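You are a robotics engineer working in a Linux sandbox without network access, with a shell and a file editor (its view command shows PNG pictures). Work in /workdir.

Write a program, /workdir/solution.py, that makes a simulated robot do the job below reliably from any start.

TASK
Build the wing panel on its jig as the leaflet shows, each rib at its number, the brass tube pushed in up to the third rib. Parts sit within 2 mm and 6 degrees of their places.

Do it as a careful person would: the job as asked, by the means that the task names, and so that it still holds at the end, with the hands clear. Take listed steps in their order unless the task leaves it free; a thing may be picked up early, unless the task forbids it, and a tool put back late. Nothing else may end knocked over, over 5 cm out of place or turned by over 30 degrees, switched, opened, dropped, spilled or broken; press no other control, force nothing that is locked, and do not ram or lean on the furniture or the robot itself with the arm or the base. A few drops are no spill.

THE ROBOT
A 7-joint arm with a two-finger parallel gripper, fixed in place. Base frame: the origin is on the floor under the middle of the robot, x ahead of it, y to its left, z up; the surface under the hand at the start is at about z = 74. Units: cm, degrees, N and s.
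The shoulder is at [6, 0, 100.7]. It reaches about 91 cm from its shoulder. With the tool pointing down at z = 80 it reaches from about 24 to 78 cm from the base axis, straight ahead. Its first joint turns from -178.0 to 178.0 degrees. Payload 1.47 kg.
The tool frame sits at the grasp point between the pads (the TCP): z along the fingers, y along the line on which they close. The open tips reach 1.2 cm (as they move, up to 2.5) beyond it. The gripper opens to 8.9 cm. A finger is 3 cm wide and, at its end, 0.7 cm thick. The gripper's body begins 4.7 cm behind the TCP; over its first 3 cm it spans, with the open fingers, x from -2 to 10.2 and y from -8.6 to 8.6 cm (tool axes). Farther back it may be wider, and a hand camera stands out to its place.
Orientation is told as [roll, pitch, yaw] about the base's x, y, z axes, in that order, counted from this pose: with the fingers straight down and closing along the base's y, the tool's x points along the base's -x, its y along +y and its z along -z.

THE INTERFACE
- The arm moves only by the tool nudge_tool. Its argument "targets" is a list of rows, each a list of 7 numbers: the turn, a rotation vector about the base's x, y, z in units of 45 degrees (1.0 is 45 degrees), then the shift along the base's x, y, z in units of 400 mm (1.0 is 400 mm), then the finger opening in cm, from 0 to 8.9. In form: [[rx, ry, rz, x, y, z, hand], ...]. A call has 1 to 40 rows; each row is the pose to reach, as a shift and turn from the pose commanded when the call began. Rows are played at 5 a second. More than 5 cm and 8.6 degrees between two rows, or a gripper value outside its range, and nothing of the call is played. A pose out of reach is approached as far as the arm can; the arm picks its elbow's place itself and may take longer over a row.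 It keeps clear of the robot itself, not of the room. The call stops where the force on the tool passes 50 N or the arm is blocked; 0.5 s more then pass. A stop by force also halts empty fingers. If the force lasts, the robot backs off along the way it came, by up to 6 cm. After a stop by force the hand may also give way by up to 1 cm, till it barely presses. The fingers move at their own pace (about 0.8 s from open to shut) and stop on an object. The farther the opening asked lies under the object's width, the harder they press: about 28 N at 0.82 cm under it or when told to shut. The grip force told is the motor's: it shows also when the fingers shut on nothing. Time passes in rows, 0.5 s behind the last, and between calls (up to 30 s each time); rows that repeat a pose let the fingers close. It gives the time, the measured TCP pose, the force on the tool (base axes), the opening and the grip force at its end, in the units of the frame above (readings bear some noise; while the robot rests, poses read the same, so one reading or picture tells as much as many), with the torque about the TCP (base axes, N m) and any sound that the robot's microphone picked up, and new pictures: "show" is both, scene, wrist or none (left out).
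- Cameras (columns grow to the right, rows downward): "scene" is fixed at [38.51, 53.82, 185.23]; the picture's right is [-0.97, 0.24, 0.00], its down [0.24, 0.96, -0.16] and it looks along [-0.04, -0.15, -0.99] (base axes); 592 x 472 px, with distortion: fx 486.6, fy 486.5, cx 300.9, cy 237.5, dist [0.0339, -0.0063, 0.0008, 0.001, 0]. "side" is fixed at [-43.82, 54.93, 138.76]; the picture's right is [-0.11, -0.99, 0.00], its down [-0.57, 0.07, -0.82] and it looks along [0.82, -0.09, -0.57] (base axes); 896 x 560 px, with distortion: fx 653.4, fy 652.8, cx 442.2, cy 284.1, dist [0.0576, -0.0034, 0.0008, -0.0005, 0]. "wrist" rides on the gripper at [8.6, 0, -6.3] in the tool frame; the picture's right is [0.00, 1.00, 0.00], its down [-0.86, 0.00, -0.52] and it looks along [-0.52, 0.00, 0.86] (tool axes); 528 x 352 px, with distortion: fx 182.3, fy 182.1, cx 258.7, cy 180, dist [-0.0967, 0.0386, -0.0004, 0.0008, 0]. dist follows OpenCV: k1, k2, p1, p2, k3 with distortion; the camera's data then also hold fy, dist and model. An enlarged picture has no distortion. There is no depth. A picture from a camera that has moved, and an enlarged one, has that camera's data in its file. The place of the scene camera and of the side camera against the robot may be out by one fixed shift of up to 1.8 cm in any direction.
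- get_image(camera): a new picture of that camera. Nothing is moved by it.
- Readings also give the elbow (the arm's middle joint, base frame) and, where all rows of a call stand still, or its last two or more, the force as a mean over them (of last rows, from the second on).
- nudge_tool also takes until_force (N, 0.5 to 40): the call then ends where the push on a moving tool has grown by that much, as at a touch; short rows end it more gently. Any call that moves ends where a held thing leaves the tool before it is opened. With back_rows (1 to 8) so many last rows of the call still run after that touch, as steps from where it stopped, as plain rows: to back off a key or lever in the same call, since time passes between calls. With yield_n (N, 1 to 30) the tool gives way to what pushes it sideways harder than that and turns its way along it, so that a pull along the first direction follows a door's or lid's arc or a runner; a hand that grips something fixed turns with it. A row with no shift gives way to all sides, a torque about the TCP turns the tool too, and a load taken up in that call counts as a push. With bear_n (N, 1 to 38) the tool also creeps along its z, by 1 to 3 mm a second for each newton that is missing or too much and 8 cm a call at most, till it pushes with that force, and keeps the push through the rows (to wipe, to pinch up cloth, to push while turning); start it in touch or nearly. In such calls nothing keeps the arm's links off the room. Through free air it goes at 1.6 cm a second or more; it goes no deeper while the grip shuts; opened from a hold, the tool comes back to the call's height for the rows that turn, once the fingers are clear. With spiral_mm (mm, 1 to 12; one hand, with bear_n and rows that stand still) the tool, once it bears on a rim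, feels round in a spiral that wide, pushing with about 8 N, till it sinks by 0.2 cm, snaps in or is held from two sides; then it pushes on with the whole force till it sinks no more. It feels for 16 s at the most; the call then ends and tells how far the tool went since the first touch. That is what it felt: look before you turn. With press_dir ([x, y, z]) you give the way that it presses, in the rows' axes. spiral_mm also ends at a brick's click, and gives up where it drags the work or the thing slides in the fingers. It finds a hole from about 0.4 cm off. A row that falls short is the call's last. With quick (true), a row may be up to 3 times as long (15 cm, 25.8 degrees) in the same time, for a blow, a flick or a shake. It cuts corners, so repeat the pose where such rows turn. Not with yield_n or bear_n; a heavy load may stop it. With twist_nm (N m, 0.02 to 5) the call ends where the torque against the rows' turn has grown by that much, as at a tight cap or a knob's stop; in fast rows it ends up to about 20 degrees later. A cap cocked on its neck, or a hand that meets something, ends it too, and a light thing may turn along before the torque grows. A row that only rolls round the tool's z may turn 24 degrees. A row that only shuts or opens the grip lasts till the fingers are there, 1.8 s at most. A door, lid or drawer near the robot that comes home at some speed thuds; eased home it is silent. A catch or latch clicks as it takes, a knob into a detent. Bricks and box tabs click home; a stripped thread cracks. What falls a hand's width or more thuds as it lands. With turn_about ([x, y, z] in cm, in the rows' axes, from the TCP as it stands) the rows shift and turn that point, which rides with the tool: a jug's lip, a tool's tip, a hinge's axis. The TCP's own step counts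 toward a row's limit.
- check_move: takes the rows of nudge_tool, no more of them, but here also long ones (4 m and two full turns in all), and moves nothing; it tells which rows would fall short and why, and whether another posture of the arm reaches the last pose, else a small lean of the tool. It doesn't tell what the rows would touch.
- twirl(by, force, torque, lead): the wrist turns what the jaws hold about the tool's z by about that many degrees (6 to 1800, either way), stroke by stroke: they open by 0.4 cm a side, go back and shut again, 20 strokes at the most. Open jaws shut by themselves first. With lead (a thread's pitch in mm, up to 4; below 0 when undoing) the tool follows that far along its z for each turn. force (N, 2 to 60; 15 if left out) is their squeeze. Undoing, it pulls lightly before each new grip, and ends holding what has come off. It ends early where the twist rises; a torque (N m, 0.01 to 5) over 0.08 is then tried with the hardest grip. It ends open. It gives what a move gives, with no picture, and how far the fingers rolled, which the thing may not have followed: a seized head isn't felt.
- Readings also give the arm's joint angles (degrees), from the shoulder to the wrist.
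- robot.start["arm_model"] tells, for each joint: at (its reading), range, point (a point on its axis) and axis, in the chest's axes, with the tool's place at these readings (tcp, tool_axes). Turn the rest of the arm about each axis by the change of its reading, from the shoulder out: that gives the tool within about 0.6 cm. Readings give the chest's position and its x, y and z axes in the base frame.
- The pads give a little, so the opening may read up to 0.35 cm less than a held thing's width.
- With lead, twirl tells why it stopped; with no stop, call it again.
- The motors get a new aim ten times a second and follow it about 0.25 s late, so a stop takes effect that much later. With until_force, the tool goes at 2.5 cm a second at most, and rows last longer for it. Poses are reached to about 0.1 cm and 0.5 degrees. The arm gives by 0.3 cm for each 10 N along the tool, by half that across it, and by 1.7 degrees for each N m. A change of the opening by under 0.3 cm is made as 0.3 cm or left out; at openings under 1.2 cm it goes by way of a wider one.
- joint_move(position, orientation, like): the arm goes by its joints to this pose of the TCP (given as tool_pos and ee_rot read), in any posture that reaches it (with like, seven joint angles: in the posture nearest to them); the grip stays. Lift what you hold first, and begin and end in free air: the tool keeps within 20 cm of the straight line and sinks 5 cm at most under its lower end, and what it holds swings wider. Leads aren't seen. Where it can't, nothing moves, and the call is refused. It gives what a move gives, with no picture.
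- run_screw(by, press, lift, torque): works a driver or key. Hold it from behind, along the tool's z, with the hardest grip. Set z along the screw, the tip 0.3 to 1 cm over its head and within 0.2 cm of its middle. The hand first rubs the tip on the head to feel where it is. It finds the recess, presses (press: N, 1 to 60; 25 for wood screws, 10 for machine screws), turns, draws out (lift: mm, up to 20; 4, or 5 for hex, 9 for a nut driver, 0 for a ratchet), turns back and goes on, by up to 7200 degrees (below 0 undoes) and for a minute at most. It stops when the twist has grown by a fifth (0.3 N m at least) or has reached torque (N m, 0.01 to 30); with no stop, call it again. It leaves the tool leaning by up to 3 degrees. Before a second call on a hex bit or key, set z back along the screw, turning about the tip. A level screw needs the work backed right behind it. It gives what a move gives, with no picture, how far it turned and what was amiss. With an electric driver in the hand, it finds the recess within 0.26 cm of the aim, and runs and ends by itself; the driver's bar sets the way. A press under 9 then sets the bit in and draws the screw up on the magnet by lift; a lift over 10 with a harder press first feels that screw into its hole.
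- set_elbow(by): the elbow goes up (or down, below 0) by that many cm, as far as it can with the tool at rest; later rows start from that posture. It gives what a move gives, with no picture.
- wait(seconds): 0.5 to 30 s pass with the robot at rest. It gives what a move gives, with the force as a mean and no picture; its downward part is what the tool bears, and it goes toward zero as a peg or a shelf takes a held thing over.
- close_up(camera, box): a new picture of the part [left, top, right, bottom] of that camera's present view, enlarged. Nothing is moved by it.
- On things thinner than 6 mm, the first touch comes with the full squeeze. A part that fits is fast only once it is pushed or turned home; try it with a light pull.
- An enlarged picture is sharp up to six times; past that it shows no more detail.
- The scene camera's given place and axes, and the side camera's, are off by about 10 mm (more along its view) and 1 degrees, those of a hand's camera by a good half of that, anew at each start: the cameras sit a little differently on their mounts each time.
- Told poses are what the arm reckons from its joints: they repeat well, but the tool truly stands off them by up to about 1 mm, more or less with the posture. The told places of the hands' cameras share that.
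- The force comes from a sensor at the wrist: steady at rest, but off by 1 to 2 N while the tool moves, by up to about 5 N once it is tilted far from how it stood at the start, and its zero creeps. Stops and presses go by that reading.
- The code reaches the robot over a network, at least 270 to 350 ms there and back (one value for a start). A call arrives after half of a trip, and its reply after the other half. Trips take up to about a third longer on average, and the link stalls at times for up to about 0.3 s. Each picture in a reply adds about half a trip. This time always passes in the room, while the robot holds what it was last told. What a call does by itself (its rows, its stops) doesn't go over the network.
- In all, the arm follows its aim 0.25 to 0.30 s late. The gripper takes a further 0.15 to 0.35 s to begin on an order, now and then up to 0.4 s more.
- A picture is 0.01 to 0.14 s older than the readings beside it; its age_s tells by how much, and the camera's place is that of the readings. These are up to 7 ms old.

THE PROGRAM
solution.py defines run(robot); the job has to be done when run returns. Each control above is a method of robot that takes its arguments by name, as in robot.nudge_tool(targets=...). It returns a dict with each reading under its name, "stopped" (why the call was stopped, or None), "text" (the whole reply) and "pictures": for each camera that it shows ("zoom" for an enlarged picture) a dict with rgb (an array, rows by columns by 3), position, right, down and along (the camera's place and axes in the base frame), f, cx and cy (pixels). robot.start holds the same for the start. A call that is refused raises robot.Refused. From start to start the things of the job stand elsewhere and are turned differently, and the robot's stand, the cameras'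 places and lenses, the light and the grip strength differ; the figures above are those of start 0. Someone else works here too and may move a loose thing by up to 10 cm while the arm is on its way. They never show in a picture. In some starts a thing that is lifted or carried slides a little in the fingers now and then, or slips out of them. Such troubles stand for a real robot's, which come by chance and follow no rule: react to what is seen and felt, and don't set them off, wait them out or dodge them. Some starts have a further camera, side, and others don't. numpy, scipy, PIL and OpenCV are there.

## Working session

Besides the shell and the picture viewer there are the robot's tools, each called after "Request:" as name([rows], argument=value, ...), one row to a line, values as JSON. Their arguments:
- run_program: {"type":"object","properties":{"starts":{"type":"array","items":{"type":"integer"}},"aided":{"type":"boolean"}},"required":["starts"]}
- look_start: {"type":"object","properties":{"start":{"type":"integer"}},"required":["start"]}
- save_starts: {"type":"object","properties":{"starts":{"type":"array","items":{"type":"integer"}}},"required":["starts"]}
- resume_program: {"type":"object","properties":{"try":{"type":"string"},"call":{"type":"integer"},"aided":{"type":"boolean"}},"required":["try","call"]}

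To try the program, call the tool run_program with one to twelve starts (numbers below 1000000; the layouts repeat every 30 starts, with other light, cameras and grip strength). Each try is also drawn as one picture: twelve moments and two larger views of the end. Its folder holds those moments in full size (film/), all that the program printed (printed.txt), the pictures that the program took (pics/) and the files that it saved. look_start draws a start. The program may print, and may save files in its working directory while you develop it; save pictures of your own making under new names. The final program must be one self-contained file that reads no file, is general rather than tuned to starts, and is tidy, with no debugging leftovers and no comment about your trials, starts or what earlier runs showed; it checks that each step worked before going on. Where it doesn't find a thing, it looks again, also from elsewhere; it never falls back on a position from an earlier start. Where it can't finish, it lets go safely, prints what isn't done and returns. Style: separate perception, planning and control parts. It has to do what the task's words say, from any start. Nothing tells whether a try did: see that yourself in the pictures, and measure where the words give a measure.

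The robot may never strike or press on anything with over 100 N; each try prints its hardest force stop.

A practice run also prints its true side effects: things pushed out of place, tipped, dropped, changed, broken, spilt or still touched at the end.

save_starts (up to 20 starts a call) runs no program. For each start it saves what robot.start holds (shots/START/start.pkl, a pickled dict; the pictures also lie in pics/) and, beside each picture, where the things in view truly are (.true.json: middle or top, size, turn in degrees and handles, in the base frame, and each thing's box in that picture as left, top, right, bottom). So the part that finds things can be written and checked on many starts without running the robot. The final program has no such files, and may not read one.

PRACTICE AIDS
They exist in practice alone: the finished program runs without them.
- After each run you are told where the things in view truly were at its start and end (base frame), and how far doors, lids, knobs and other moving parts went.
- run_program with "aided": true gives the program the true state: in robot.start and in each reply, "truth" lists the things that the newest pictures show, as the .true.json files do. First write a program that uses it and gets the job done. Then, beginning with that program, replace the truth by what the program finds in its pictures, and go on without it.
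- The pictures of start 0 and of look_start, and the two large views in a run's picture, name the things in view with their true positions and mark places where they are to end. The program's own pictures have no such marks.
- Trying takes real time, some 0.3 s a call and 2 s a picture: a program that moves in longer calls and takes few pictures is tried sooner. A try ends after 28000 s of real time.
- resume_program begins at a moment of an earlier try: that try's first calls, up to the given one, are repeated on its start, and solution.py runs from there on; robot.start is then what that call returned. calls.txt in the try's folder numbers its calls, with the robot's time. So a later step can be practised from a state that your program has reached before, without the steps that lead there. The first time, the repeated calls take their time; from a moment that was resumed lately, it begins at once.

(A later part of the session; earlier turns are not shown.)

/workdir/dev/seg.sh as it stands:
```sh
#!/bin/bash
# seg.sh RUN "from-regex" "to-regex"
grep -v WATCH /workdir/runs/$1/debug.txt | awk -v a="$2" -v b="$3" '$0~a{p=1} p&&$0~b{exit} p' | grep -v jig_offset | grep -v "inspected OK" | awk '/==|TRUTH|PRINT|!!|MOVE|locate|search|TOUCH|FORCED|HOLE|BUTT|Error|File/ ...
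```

```bash
cd /workdir; sed -i 's/ | grep -v "inspected OK" / | grep -v "inspected OK" | grep -v "would fall short" /' dev/seg.sh; grep -v "WATCH\|jig_offset\|would fall" runs/023_start64/debug.txt | awk '/== upper spar step 1 /{p=1} /== joiner tube step 1 /{exit} p' | sed -E 's/ +/ /g' | cut -c1-170; grep -h "TRUTH inspected.*upper spar" runs/023_start64/debug.txt | cut -c1-130; grep -E "== joiner|PRINT joiner|HOLE|BUTT" runs/023_start64/debug.txt | sed -E 's/ +/ /g; s/clock.*joints//' | cut -c1-100 | tail -26
```

```text
[2568] == upper spar step 1 clock 4808.0 cpu 481 joints [ 79. 19. -27. 107. 11. 72. 2.]
[2569] MOVE upper spar seat from [ 0. -15.2 1.4 0. -0. 0.1] grip [ 4.5 -0. 1.7] hd -180 tilt [ 0. -0. 0.] op 1.9
[2572] fit#753 wide/sight_closely lower spar d [ 0. 0.02 0.01 -0. -0.01 -0.11] m 0.94 525
[2572] fit#754 ends/sight_closely ? d [ 0. -0. 0. 0. 0. 0.] m 0.94 8
[2572] TRUTH sighted upper spar [0.05 0.03 0.11] tilt 0 yaw -45.0 ft [76.7, 77.3] at [ 0.1 -15.1 1.6]
[2574] move ok at [ 4.58 -15.2 9.13] togo [-0.06 0.03 0.04] f [-3. -1.5 0.4] w 1.85
[2576] move ok at [ 4.48 -15.13 6.33] togo [ 0.03 -0.03 0. ] f [-3. -1.8 0.5] w 1.85
[2577] move ok at [ 4.48 -15.13 6.32] togo [ 0.03 -0.03 0.01] f [-3. -1.8 0.4] w 1.85
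[2580] TRUTH gripped upper spar [0.05 0.05 0.11] tilt 0 yaw -45.0 ft [76.7, 77.3] at [ 0.1 -15.1 1.6]
[2582] move ok at [ 4.48 -15.14 9.71] togo [ 0.03 -0.02 -0.02] f [-3.2 -1.3 0.2] w 0.59
[2583] move ok at [4.46 3.27 9.66] togo [ 0.02 0.03 -0.01] f [-3.2 -1.8 0.2] w 0.59
[2584] TRUTH in hand upper spar [0. 0.06 0.07] tilt 0 yaw -45.0 ft [83.2, 83.8] at [-0. 3.3 8.1]
[2585] move ok at [4.47 3.22 7.64] togo [0.03 0.02 0.05] f [-3. -1.5 0.5] w 0.59
[2586] move ok at [4.47 3.24 7.66] togo [0.03 0.01 0.03] f [-3.1 -1.4 0.4] w 0.59
[2587] move TOUCH at [4.54 3.26 6.31] togo [-0.03 -0.01 -0.92] f [-3.1 -1.6 0.9] w 0.59
[2589] move ok at [4.54 3.25 9.17] togo [-0. 0.01 0. ] f [-3.1 -1.6 0.3] w 1.58
[2590] move ok at [-12.29 5.97 13.69] togo [-0.02 -0.02 0.03] f [-3. -1.6 0.5] w 8.88
[2596] move ok at [11.76 3.57 14.14] togo [ 0.01 -0.03 -0.04] f [-3.3 -1.6 0.5] w 8.88
[2599] move ok at [11.71 5.91 13.7 ] togo [0.06 0.05 0.02] f [-3. -1.6 0.4] w 8.88
[2601] fit#760 wide/inspect lower spar d [-0. -0.03 0.01 -0. -0.09 0.11] m 0.64 1020
[2601] fit#761 wide/inspect lower spar d [-0. -0.03 -0. 0. -0.17 0.1 ] m 0.67 1020
[2601] fit#762 ends/inspect ? d [-0.01 -0. 0. 0. 0. 0. ] m 0.52 30
[2601] TRUTH inspected OK upper spar [ 0.06 -0.01 0.03] tilt 0 yaw -45.0 ft [79.9, 80.5] at [0.1 3.3 4.8]
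[2601]   TRUTH inspected OK upper spar [ 0.06 -0.01  0.03] tilt 0 yaw -45.0 ft [79.9, 80.5] at [0.1 3.3 4.8]
[2649]   TRUTH inspected OK upper spar [-0.01  0.02  0.1 ] tilt 0 yaw -45.0 ft [79.9, 80.5] at [0.1 3.3 4.8]
[2752]   TRUTH inspected OK upper spar [-0.    0.02  0.09] tilt 0 yaw -45.0 ft [79.9, 80.5] at [0.1 3.3 4.8]
[3006]   TRUTH inspected OK upper spar [0.04 0.09 0.1 ] tilt 0 yaw -45.0 ft [79.9, 80.5] at [0.1 3.3 4.8]
[3051]   TRUTH inspected OK upper spar [0.11 0.   0.09] tilt 0 yaw -45.0 ft [79.9, 80.5] at [0.2 3.3 4.8]
[2614] PRINT joiner tube: it slipped out of the fingers
[2614] == joiner tube step 2  [ 94. 55. -0. 54. 0. 71. -41.]
[2663] == joiner tube step 3  [ 20. 29. 41. 100. -16. 73. 21.]
[2687] == joiner tube step 4  [ 87. 40. 22. 84. -16. 60. 158.]
[2705] BUTT 0.109
[2711] HOLE None
[2711] PRINT joiner tube: it is not in line with the hole
[2718] == joiner tube step 5  [ 80. 62. 47. 66. -44. 69. -10.]
[2752] == joiner tube step 6  [-30. -21. 88. 166. -12. -30. 35.]
[2792] PRINT joiner tube: no way was found to take hold of it
[2792] == joiner tube step 7  [-30. -21. 88. 166. -12. -30. 35.]
[2836] PRINT joiner tube: it has not moved
[2836] == joiner tube step 8  [107. 37. -5. 85. 4. 58. 147.]
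[2867] PRINT joiner tube: it has not moved
[2867] == joiner tube step 9  [106. 37. -4. 85. 3. 58. 146.]
[2900] PRINT joiner tube: it has not moved
[2900] == joiner tube step 10  [106. 37. -4. 85. 3. 58. 146.]
[2932] PRINT joiner tube: it has not moved
[2932] == joiner tube step 11  [105. 37. -2. 85. 2. 57. 147.]
[2950] BUTT 0.047
[2956] HOLE [ 1.04 -0.07 0.12]
[2959] HOLE [0.73 0.04 0.06]
[2962] HOLE [0.43 0.05 0.02]
[2978] == joiner tube step 12  [ 63. 40. 30. 92. -23. 54. -34.]
[3006] == joiner tube step 13  [ 49. -5. 5. 147. -142. 8. 148.]
[3011] BUTT -0.11
```

```bash
cd /workdir
F='TRUTH|move TOUCH| == |locate|search'; W=135 dev/seg.sh 023_start69 "== rib W5 step 1 " "== rib W6 step 1 " | grep -Ev "$F" | head -22; W=135 dev/seg.sh 023_start64 "== rib W5 step 1 " "== rib W7 step 1 " | grep -Ev "$F" | head -24
```

```text
[483] MOVE rib W5 seat from [-25.5 1.9 0.6 -0.2 0. 0.2] grip [-0. 2.7 2.8] hd 90 tilt [-0. 0. 0.] op 1.6
[496] FORCED drop rib W5 row 7 at [-9.3 2.7 7.2 -0.1 0. 0.]
[498] PRINT rib W5: it slipped out of the fingers
[532] MOVE rib W5 lay to [30.7 2. 0.6 0. 0. 0.] from [-9.7 3.3 2.8 -7.1 -33.4 2.3] grip [0. -5.1 4.] hd 91 tilt [0. -8. 0.] op 2.5
[545] PRINT rib W5: the fingers missed it
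[588] MOVE rib W5 lay to [32.7 3.3 1.3 0. -90. 0.] from [-9. 3.3 3.2 -8.7 -67. 3.1] grip [2.2 -5.2 1.] hd 84 tilt [2. 22. 0.] op 2.4
[601] PRINT rib W5: the fingers missed it
[640] MOVE rib W5 lay to [32.7 3.3 1.3 0. -90. 0.] from [-8.6 3.7 3.5 -7. -89.7 -6.9] grip [2.7 10.3 0.2] hd 81 tilt [12. -2. 0.] op 1.
[653] PRINT rib W5: the fingers missed it
[720] MOVE rib W2 lay to [30.7 2. 0.6 0. 0. 0.] from [-11.2 3.3 2.7 -0.5 -6.7 -0.1] grip [0. 1.5 3.8] hd 90 tilt [-0. -7. 0.] op 1.6
[754] MOVE rib W5 lay to [43.1 3.3 1.3 0. -90. 0.] from [-8.3 3.7 3.4 -5.6 -89.8 -6.4] grip [2.5 -6. 0.7] hd 82 tilt [0. 0. 0.] op 1.1
[767] PRINT rib W5: the fingers missed it
[819] MOVE rib W5 lay to [43.1 3.3 1.3 0. -90. 0.] from [-8.2 3.8 3.4 -11. -90.1 4.4] grip [2.2 -5.3 1.] hd -94 tilt [-0. -1. 0.] op 2.
[834] !! stopped in row 3: the held thing left the tool; the commanded pose is now the measured one
[834] PRINT rib W5: it slipped out of the fingers
[872] MOVE rib W5 lay to [43.1 3.3 1.3 0. -90. 0.] from [-9.7 6.5 3. -17.3 -90.4 -5.5] grip [2.5 -0.9 1.2] hd -104 tilt [11. -5. 0.] op
[930] MOVE rib W2 seat from [30.7 2. 0.6 -0.5 0. -0.1] grip [-0. 2.7 2.8] hd 90 tilt [-1. 0. 0.] op 1.6
[962] MOVE rib W5 lay to [28.7 3.3 1.3 0. 90. 0.] from [43. 3.2 0.2 1.7 89.9 -2.] grip [-2.5 -1.2 1.2] hd 88 tilt [-0. -0. 0.] op 3.7
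[994] MOVE rib W5 lay to [30.7 2. 0.6 0. 0. 0.] from [29. 3.3 0.1 -0.7 0. 1.4] grip [0. 2.1 3.3] hd 91 tilt [-15. -0. 0.] op 1.2
[1025] MOVE rib W5 seat from [30.7 2. 0.6 -0.7 -0.3 0.2] grip [-0. 2.3 3.] hd 90 tilt [9. -0. 0.] op 1.6
[617] MOVE rib W5 seat from [30.7 1.9 0.6 -0.3 -0.1 -0.2] grip [-0. 2.7 2.8] hd 90 tilt [-0. -0. 0.] op 1.6
[721] PRINT rib W5: it did not go in
[814] MOVE rib W4 lay to [-30.7 2. 0.6 0. 0. 0.] from [-2.2 3.4 2.8 -2. -0.8 -0.] grip [0. 1.4 3.4] hd 90 tilt [-0. -1. 0.] op 1.2
[882] MOVE rib W3 lay to [-25.5 2. 0.6 0. 0. 0.] from [-6.8 3.4 2.8 -1.4 -0.8 0.] grip [0. 2.9 3.] hd 90 tilt [0. -1. 0.] op 1.6
[950] MOVE rib W3 seat from [-25.4 1.9 0.6 -0.4 -0.1 -0.] grip [-0. 2.7 2.8] hd 90 tilt [-0. -0. 0.] op 1.6
[979] MOVE rib W4 seat from [-30.7 1.9 0.6 -0.3 -0.2 0.2] grip [-0. 2.1 2.8] hd 90 tilt [-0. -0. 0.] op 1.6
[1009] MOVE rib W5 seat from [30.7 2. 0.6 -0.4 0.1 -0.1] grip [-0. 2.1 2.8] hd 90 tilt [-0. 0. 0.] op 1.6
[1036] MOVE rib W6 seat from [35.9 2. 0.6 -0.1 0. 0.1] grip [-0. 2.7 2.8] hd 90 tilt [-0. 0. 0.] op 1.6
[1049] FORCED drop rib W6 row 8 at [16.5 2.9 7.1 -0. 0. 0.]
[1051] PRINT rib W6: it slipped out of the fingers
[1085] MOVE rib W6 lay to [32.7 3.3 1.3 0. -90. 0.] from [17. 3.2 3.6 -17.4 -94.7 2.1] grip [2.3 -2.2 1.2] hd 82 tilt [11. -8. 0.] op 3
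[1137] MOVE rib W6 lay to [30.7 2. 0.6 0. 0. 0.] from [32.3 3.2 0. -0.6 -0.1 -0.7] grip [0. 1.5 3.] hd 89 tilt [-0. -0. 0.] op 1.6
[1164] MOVE rib W6 seat from [30.7 1.9 0.6 -0.4 0.1 -0.3] grip [-0. 2.7 2.8] hd 90 tilt [-0. 0. 0.] op 1.6
[1269] PRINT rib W6: it did not go in
[1364] MOVE rib W5 lay to [35.9 2. 0.6 0. 0. 0.] from [2.2 2.9 2.9 -2.6 -1. -0.1] grip [0. 1.3 3.3] hd 90 tilt [-0. -1. 0.] op 1.2
[1432] MOVE rib W4 lay to [-25.5 2. 0.6 0. 0. 0.] from [-2.3 3. 2.8 -1.9 -0.8 -0.1] grip [0. 1.4 3.4] hd 90 tilt [-0. -1. 0.] op 1.2
[1498] MOVE rib W3 lay to [-30.7 2. 0.6 0. 0. 0.] from [-6.8 3.1 2.8 -1.3 -0.8 -0.1] grip [0. 2.9 3.] hd 90 tilt [-0. -1. 0.] op 1.6
[1564] MOVE rib W3 seat from [-30.7 2. 0.6 -0.4 -0.2 0.5] grip [-0. 2.7 2.8] hd 90 tilt [-0. -0. 0.] op 1.6
[1593] MOVE rib W4 seat from [-25.5 2. 0.6 -0.3 0. -0.3] grip [-0. 2.1 2.8] hd 90 tilt [-0. 0. 0.] op 1.6
[1622] MOVE rib W5 seat from [35.9 2.1 0.6 -0.4 -0.2 -0.3] grip [-0. 2.1 2.8] hd 90 tilt [-0. -0. 0.] op 1.6
[1652] MOVE rib W6 seat from [30.7 2.1 0.6 -0.5 -0.1 -0.1] grip [-0. 2.1 2.8] hd 90 tilt [-1. -0. 0.] op 1.6
```

```bash
cd /workdir && wc -l src/*.py && cat build.sh
```

```text
    32 src/00_head.py
   218 src/10_geometry.py
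   188 src/20_kit.py
   238 src/30_track.py
   327 src/35_find.py
   507 src/50_plan.py
   208 src/60_control.py
   169 src/70_scout.py
   306 src/80_job.py
  2193 total
#!/bin/bash
cd /workdir; cat src/*.py > dev/lib.py; cat dev/lib.py "$@" > solution.py
```

```bash
cd /workdir && cat src/00_head.py src/10_geometry.py src/20_kit.py
```

```text
"""Builds the wing panel on its jig.

The order is the leaflet's: lower spar, ribs W1 to W8, servo mount, servo, stringers and
upper spar, joiner tube. Every part is found in the hand camera's pictures by fitting its
outline, is measured again in the fingers together with the jig, is set down by feel and is
checked where it sits.

Lengths are in cm and angles in degrees. Poses are 4 x 4 matrices, in the board's frame
unless named otherwise: x along the span from W1 to W8, y from the ribs' noses to their
tails, z up from the green mat.
"""
import contextlib
import copy
import itertools
from collections import Counter
from dataclasses import dataclass, replace

import cv2
import numpy as np
from scipy import ndimage
from scipy.optimize import least_squares
from scipy.spatial.transform import Rotation


class Trouble(Exception):
    """A step did not work out."""


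class Slip(Trouble):
    """What was held has left the fingers."""


# ======================================================================================
# Geometry
# ======================================================================================

def pose(place=(0, 0, 0), axes=np.eye(3)):
    result = np.eye(4)
    result[:3, :3], result[:3, 3] = axes, place
    return result


def shift(x=0.0, y=0.0, z=0.0):
    return pose((x, y, z))


def turn(axis, angle):
    return pose(axes=Rotation.from_euler(axis, angle, degrees=True).as_matrix())


def motion(step):
    """The pose for three shifts and a rotation vector."""
    return pose(step[:3], Rotation.from_rotvec(step[3:], degrees=True).as_matrix())


def step_of(change):
    return np.r_[change[:3, 3], Rotation.from_matrix(change[:3, :3]).as_rotvec(degrees=True)]


def inverse(frame):
    return pose(-frame[:3, 3] @ frame[:3, :3], frame[:3, :3].T)


def carry(frame, points):
    return np.asarray(points, float) @ frame[:3, :3].T + frame[:3, 3]


def gap(first, second):
    """Distance and angle between two poses."""
    step = step_of(inverse(first) @ second)
    return np.linalg.norm(step[:3]), np.linalg.norm(step[3:])


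def blend(first, second, share):
    return first @ motion(share * step_of(inverse(first) @ second))


def unit(vectors):
    vectors = np.asarray(vectors, float)
    return vectors / (np.linalg.norm(vectors, axis=-1, keepdims=True) + 1e-12)


def wrap(angle):
    return (angle + 180.0) % 360.0 - 180.0


def bearing(vector):
    return np.degrees(np.arctan2(vector[1], vector[0]))


def circle(u, v, radius, corners=16):
    angles = (np.arange(corners) + 0.5) * 2 * np.pi / corners
    return np.c_[u + radius * np.cos(angles), v + radius * np.sin(angles)]


def oblong(u0, u1, v0, v1, bevel=0.0):
    if not bevel:
        return [(u0, v0), (u1, v0), (u1, v1), (u0, v1)]
    return [(u0 + bevel, v0), (u1 - bevel, v0), (u1, v0 + bevel), (u1, v1 - bevel),
            (u1 - bevel, v1), (u0 + bevel, v1), (u0, v1 - bevel), (u0, v0 + bevel)]


class Prism:
    """An outline with holes, drawn out along one axis. `order` names the outline's two
    axes and then that one."""

    def __init__(self, order, outline, low, high, holes=()):
        self.order = ["xyz".index(name) for name in order]
        self.low, self.high = min(low, high), max(low, high)
        self.rings = [self._wound(outline, 1)] + [self._wound(hole, -1) for hole in holes]
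        self.starts = np.vstack(self.rings)
        self.sides = np.vstack([np.roll(ring, -1, axis=0) - ring for ring in self.rings])
        self.least = self._lift(self.starts.min(axis=0), self.low)
        self.most = self._lift(self.starts.max(axis=0), self.high)

    @staticmethod
    def _wound(ring, sense):
        ring = np.array(ring, float)
        area = cv2.contourArea(ring.astype(np.float32), oriented=True)
        return ring if area * sense > 0 else ring[::-1]

    def _lift(self, flat, height):
        point = np.zeros(3)
        point[self.order] = flat[0], flat[1], height
        return point

    def _holds(self, flat):
        offset = flat[:, None] - self.starts
        spans = (offset[..., 1] < 0) != (offset[..., 1] < self.sides[:, 1])
        side = offset[..., 0] * self.sides[:, 1] - offset[..., 1] * self.sides[:, 0]
        return (spans & ((side < 0) == (self.sides[:, 1] > 0))).sum(axis=1) % 2 == 1

    def contains(self, points):
        height = points[:, self.order[2]]
        return (height > self.low) & (height < self.high) & self._holds(points[:, self.order[:2]])

    def edges(self):
        """Yields each edge's two ends and the normals of the two faces that meet in it."""
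        for ring in self.rings:
            sides = unit(np.roll(ring, -1, axis=0) - ring)
            normals = [self._lift((side[1], -side[0]), 0) for side in sides]
            for k, corner in enumerate(ring):
                for height, sign in ((self.low, -1), (self.high, 1)):
                    yield (self._lift(corner, height), self._lift(ring[(k + 1) % len(ring)], height),
                           normals[k], self._lift((0, 0), sign))
                yield self._lift(corner, self.low), self._lift(corner, self.high), normals[k - 1], normals[k]

    def hides(self, points, eye):
        """Which of the points this prism hides from the eye."""
        rays = eye - points
        rays[np.abs(rays) < 1e-9] = 1e-9
        bounds = np.stack([(self.least - points) / rays, (self.most - points) / rays])
        enter = np.maximum(bounds.min(axis=0).max(axis=1), 0)
        leave = np.minimum(bounds.max(axis=0).min(axis=1), 1)
        hidden = enter < leave
        if hidden.any():
            first = (points + enter[:, None] * rays)[hidden][:, self.order[:2]]
            path = ((leave - enter)[:, None] * rays)[hidden][:, None, self.order[:2]]
            offset = self.starts - first[:, None]
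            cross = path[..., 0] * self.sides[:, 1] - path[..., 1] * self.sides[:, 0] + 1e-12
            on_path = (offset[..., 0] * self.sides[:, 1] - offset[..., 1] * self.sides[:, 0]) / cross
            on_side = (offset[..., 0] * path[..., 1] - offset[..., 1] * path[..., 0]) / cross
            cuts = (np.abs(on_path - 0.5) < 0.5) & (np.abs(on_side - 0.5) < 0.5)
            hidden[hidden] = cuts.any(axis=1) | self._holds(first + path[:, 0] / 2)
        return hidden

    def distance(self, points, limit):
        """The least distance of the points, below zero if one lies inside; at most `limit`."""
        points = points[((points > self.least - limit) & (points < self.most + limit)).all(axis=1)]
        if not len(points):
            return limit
        flat, height = points[:, self.order[:2]], points[:, self.order[2]]
        offset = flat[:, None] - self.starts
        along = np.clip((offset * self.sides).sum(axis=2) / (self.sides ** 2).sum(axis=1), 0, 1)
        across = np.linalg.norm(offset - along[..., None] * self.sides, axis=2).min(axis=1)
        across[self._holds(flat)] *= -1
        beyond = np.maximum(self.low - height, height - self.high)
        outside = np.hypot(np.maximum(across, 0), np.maximum(beyond, 0))
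        return min(limit, (outside + np.minimum(np.maximum(across, beyond), 0)).min())


def block(x0, x1, y0, y1, z0, z1):
    return Prism("xyz", oblong(x0, x1, y0, y1), z0, z1)


class Shape:
    """A body made of prisms, with points strewn along its edges."""

    def __init__(self, prisms, spacing=0.2):
        self.prisms = list(prisms)
        rows = []
        for prism in self.prisms:
            for start, end, left, right in prism.edges():
                length = np.linalg.norm(end - start)
                count = max(1, round(length / spacing))
                places = start + np.outer((np.arange(count) + 0.5) / count, end - start)
                rest = np.r_[(end - start) / count, left, right]
                rows.append(np.c_[places, np.tile(rest, (count, 1))])
        self.points, self.strides, self.left, self.right = np.split(np.vstack(rows), 4, axis=1)
        self.least = np.min([prism.least for prism in self.prisms], axis=0)
        self.most = np.max([prism.most for prism in self.prisms], axis=0)
        self.corners = np.array(list(itertools.product(*zip(self.least, self.most))))
        beside, across = (self.contains(self.points + 0.003 * side * (self.left - self.right)) for side in (1, -1))
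        self.seam = (beside | across) & ~self.contains(self.points + 0.003 * (self.left + self.right))

    def contains(self, points):
        return np.any([prism.contains(points) for prism in self.prisms], axis=0)

    def detail(self, kept):
        """The same body, with only those edge points left to be looked for."""
        result = copy.copy(self)
        result.seam = self.seam | ~kept
        return result

    def outline(self, eye):
        """Which edge points lie on a contour, and which on a sharp crease that faces the eye."""
        rays = eye - self.points
        left, right = (rays * self.left).sum(axis=1) > 0, (rays * self.right).sum(axis=1) > 0
        sharp = (self.left * self.right).sum(axis=1) < 0.8
        return (left != right) & ~self.seam, left & right & sharp & ~self.seam

    def hides(self, points, eye):
        hidden = np.zeros(len(points), bool)
        for prism in self.prisms:
            hidden |= prism.hides(points, eye)
        return hidden

    def distance(self, points, limit):
        points = points[((points > self.least - limit) & (points < self.most + limit)).all(axis=1)]
        return min(prism.distance(points, limit) for prism in self.prisms) if len(points) else limit


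def lever_arms(shape):
    """How far a shape reaches from each of its three axes."""
    squares = (shape.corners ** 2).max(axis=0)
    return np.sqrt(squares.sum() - squares)


def clearance(bodies, others, limit=1.0):
    """The least gap between two lists of (shape, pose); at most `limit`."""
    for (shape, frame), (other, other_frame) in itertools.product(bodies, others):
        relative = inverse(other_frame) @ frame
        corners = carry(relative, shape.corners)
        reach = max(limit, 0.01)
        if (corners.min(axis=0) < other.most + reach).all() and (corners.max(axis=0) > other.least - reach).all():
            limit = min(limit, other.distance(carry(relative, shape.points), reach),
                        shape.distance(carry(inverse(relative), other.points), reach))
    return limit


# ======================================================================================
# The kit and the gripper
# ======================================================================================

MAT_HEIGHT = 75.5        # the mat over the floor, as a first guess
TABLE_Z = -1.5
BENCH_END = 57.0
JIG_TOP = 1.6
SLOT_FLOOR = 2.6         # the ribs and the lower spar rest at this height
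SPAR_LINE = 3.3
RIB_PITCH = 4.5
RIB_THICKNESS = 0.3
STAND_FLOOR = 0.6
STAND_TOP = 1.2
STAND_WIDTH = 1.36
STAND_LINE = 2.0         # where the ribs' spar notches lie in their stands
STANDS = [side * (25.5 + 5.2 * k) for side in (-1, 1) for k in range(4)]
RACK_TOP = 1.2
FINGER_WIDTH = 3.1
WIDE_OPEN = 8.9
CRADLE = (-32.0, -11.0, 1.4)
TUBE_HOLE = (-1.6, 1.1)
FRONT_NOTCH, MAIN_NOTCH, REAR_NOTCH, MOUNT_NOTCH = (-3.1, 1.5), (0.0, 1.82), (4.2, 1.0), (2.1, 1.22)


def station(index):
    return (index - 3.5) * RIB_PITCH


def rib_tail(index):
    return 12.5 - 0.75 * index


def fork(middle, slot, width, foot, floor, top, flare=0.15):
    """The outline of a block with a flared slot."""
    half = [(slot / 2, floor), (slot / 2, top - 0.25), (slot / 2 + flare, top), (width / 2, top), (width / 2, foot)]
    return [(middle + u, v) for u, v in half] + [(middle - u, v) for u, v in reversed(half)]


def rib_shape(index):
    """A rib; its origin is the middle of the lower spar notch's mouth."""
    tail = rib_tail(index)
    aft = np.linspace(0, 1, 11)
    crest = np.vstack([[(-4.0, 1.69), (-3.3, 2.03), (-2.4, 2.21), (-1.4, 2.35)], np.c_[aft * tail, 2.4 - 2 * aft ** 1.72]])

    def top(y):
        return np.interp(y, *crest.T)

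    notches = [(*FRONT_NOTCH, 0.54), (*MAIN_NOTCH, 0.64), (*REAR_NOTCH, 0.54)]
    if index in (3, 4):
        notches.append((*MOUNT_NOTCH, 2.04))
    back = [[tuple(corner)] for corner in crest if all(abs(corner[0] - y) > width / 2 + 0.11 for y, _, width in notches)]
    for y, floor, width in notches:
        walls = []
        for side in (-1, 1):
            wall, lip = y + side * width / 2, y + side * (width / 2 + 0.1)
            flared = side * y <= 0
            rim = [(lip, top(lip)), (wall, top(lip) - 0.17)] if flared else [(wall, top(wall))]
            walls += (rim + [(wall, floor)])[::-side]
        back.append(walls)
    belly = [(tail, 0), (0.42, 0), (0.32, 0.15), (0.32, 0.6), (-0.32, 0.6), (-0.32, 0.15), (-0.42, 0),
             (-3.9, 0), (-4.4, 0.25), (-4.6, 0.75), (-4.35, 1.35)]
    holes = [circle(*TUBE_HOLE, 0.35, 28)] if index < 2 else []
    outline = belly + [corner for piece in sorted(back) for corner in piece]
    return Shape([Prism("yzx", outline, -RIB_THICKNESS / 2, RIB_THICKNESS / 2, holes)], 0.15)


def rod_shape(side):
    return Shape([Prism("yzx", oblong(-side / 2, side / 2, -side / 2, side / 2), -18, 18)], 0.15)


def mount_shape():
    """The mount; its origin is the middle of its bounding box, like the servo's."""
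    plate = Prism("xyz", oblong(-2.6, 2.6, -1, 1), 0.25, 0.55, [oblong(-1.18, 1.18, -0.63, 0.63)])
    return Shape([plate, block(-2.05, 2.05, 0.63, 1, -0.55, 0.25), block(-2.05, 2.05, -1, -0.63, -0.55, 0.25)], 0.1)


def servo_shape():
    """The servo, with its hub toward +x."""
    case = [block(-1.15, 1.15, -0.48, 0.48, -1.24, 0.88), block(-1.03, 1.03, -0.6, 0.6, -1.24, 0.88),
            block(-1.03, 1.03, -0.48, 0.48, -1.4, 1.0)]
    labels, flange = block(-0.91, 0.91, -0.605, 0.605, -1.21, -0.2), block(-1.6, 1.6, -0.55, 0.55, 0.03, 0.18)
    hub = [Prism("xyz", circle(0.5, 0, 0.51), 1.0, 1.26), Prism("xyz", circle(0.5, 0, 0.58), 1.26, 1.36)]
    return Shape([*case, labels, flange, *hub], 0.08)


def jig_shape():
    prisms = [block(-19.5, 19.5, -3.5, 16.5, 0, JIG_TOP)]
    for index in range(8):
        clip = fork(station(index), 0.34, 1.34, JIG_TOP, SLOT_FLOOR, 3.3)
        for y in (SPAR_LINE - 3.8, SPAR_LINE + rib_tail(index) - 1.4):
            prisms.append(Prism("xzy", clip, y - 0.5, y + 0.5))
    for side in (-1, 1):
        prisms.append(Prism("yzx", fork(SPAR_LINE, 0.64, 1.44, JIG_TOP, SLOT_FLOOR, 3.3), side * 16.9, side * 17.9))
        prisms.append(Prism("xyz", oblong(side * 18.3 - 0.25, side * 18.3 + 0.25, 2.58, 4.02), JIG_TOP, 3.27))
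    return Shape(prisms, 0.25)


def stands_shape():
    """The ribs' stands, the rods' rack and the tube's cradle."""
    prisms = [Prism("xzy", fork(x, 0.36, STAND_WIDTH, 0, STAND_FLOOR, STAND_TOP), y - 0.6, y + 0.6)
              for x in STANDS for y in (-1.0, 7.6)]
    prisms += [block(x - 0.6, x + 0.6, -16.4, -4.8, 0, RACK_TOP) for x in (-13, 13)]
    prisms += [Prism("yzx", fork(-11, 0.66, 1.44, 0, 1.1, 1.55), x - 0.4, x + 0.4) for x in (-36, -28)]
    return Shape(prisms, 0.3)


JIG = jig_shape()
STAND_SET = stands_shape()
BOARD = Shape([block(-45, 45, -17, 17, TABLE_Z, 0)], 0.5)
TABLE = Shape([block(-80, 80, -18.5, 50, TABLE_Z - 3, TABLE_Z)], 5.0)
KEEP_OUT = Shape([Prism("yzx", [(19, TABLE_Z), (32, 30), (45, 30), (45, TABLE_Z)], -25, 26),      # the leaflet
                  block(36, 62, 19, 46, TABLE_Z, 8)], 1.0)                                       # the rag
FURNITURE = [(shape, np.eye(4)) for shape in (JIG, STAND_SET, BOARD, TABLE, KEEP_OUT)]


def ground_height(x, y):
    on_board = (np.abs(x) < 45) & (np.abs(y) < 17)
    on_jig = (np.abs(x) < 19.5) & (np.abs(y - 6.5) < 10)
    return np.where(on_jig, JIG_TOP, np.where(on_board, 0.0, TABLE_Z))


def finger_reach(opening):
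    """How far the finger tips reach beyond the grasp point."""
    return float(np.interp(opening, (0, 1, 2, 3.5, 5, 7, 8.9), (2.5, 2.55, 2.57, 2.52, 2.35, 1.92, 1.2)))


def finger_shape():
    """One finger; its origin is the middle of the pad's front edge, and y points outward."""
    backing = [(0.7, 0), (1.35, -1.2), (1.35, -4.2), (0.7, -4.2)]
    knuckle = [(0.35, -3.9), (1.65, -3.9), (1.9, -4.7), (4.6, -5.8), (4.6, -7.4), (0.35, -7.4)]
    pad = block(-FINGER_WIDTH / 2, FINGER_WIDTH / 2, 0, 0.7, -5.3, 0)
    return Shape([pad, Prism("yzx", backing, -1.15, 1.15), Prism("yzx", knuckle, -1.7, 1.7)], 0.2)


FINGER = finger_shape()
PALM = Shape([block(-2, 2.6, -5, 5, -11, -4.7), block(-5, 5, -5, 5, -22, -9), block(2.6, 10.2, -2, 2, -12, -7.5)], 1.0)
CAMERA_BODY = Shape([block(7, 10.2, -2.2, 2.2, -9, -4.7)], 1.0)


def finger_bodies(tool, opening):
    return [(FINGER, tool @ turn("z", angle) @ shift(0, opening / 2, finger_reach(opening))) for angle in (0, 180)]


def gripper_bodies(tool, opening):
    return finger_bodies(tool, opening) + [(PALM, tool), (CAMERA_BODY, tool)]


RODS = ("spar", "stringer")
LONG = (*RODS, "tube")
SMALL = ("mount", "servo")
WOODEN = ("rib", "spar", "mount")


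@dataclass(eq=False)
class Part:
    name: str
    kind: str
    shape: Shape
    seat: np.ndarray            # where it is to end
    pose: np.ndarray = None     # where it was last seen, if it isn't in the fingers
    trace: np.ndarray = None    # the pose at which to look first when it is missing
    done: bool = False
    visited: tuple = ()         # the poses from which it has been picked up


def surroundings(parts, without=None):
    """All that stands on the table, as far as it is known."""
    return FURNITURE + [(part.shape, part.pose) for part in parts if part is not without and part.pose is not None]


def make_parts():
    """The parts in the leaflet's order."""
    def on_ribs(x, spot, lift):
        return shift(x, SPAR_LINE + spot[0], SLOT_FLOOR + spot[1] + lift)

    spar, stringer = rod_shape(0.6), rod_shape(0.5)
    tube = Shape([Prism("yzx", circle(0, 0, 0.3, 24), -6, 6)], 0.15)
    ribs = [Part(f"rib W{k + 1}", "rib", rib_shape(k), on_ribs(station(k), (0, 0), 0)) for k in range(8)]
    return [Part("lower spar", "spar", spar, on_ribs(0, (0, 0), 0.3)), *ribs,
            Part("servo mount", "mount", mount_shape(), on_ribs(0, MOUNT_NOTCH, -0.25)),
            Part("servo", "servo", servo_shape(), on_ribs(0, MOUNT_NOTCH, 0.28)),
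            Part("rear stringer", "stringer", stringer, on_ribs(0, REAR_NOTCH, 0.25)),
            Part("front stringer", "stringer", stringer, on_ribs(0, FRONT_NOTCH, 0.25)),
            Part("upper spar", "spar", spar, on_ribs(0, MAIN_NOTCH, 0.3)),
            Part("joiner tube", "tube", tube, on_ribs(station(2) - RIB_THICKNESS / 2 - 6, TUBE_HOLE, 0))]
```

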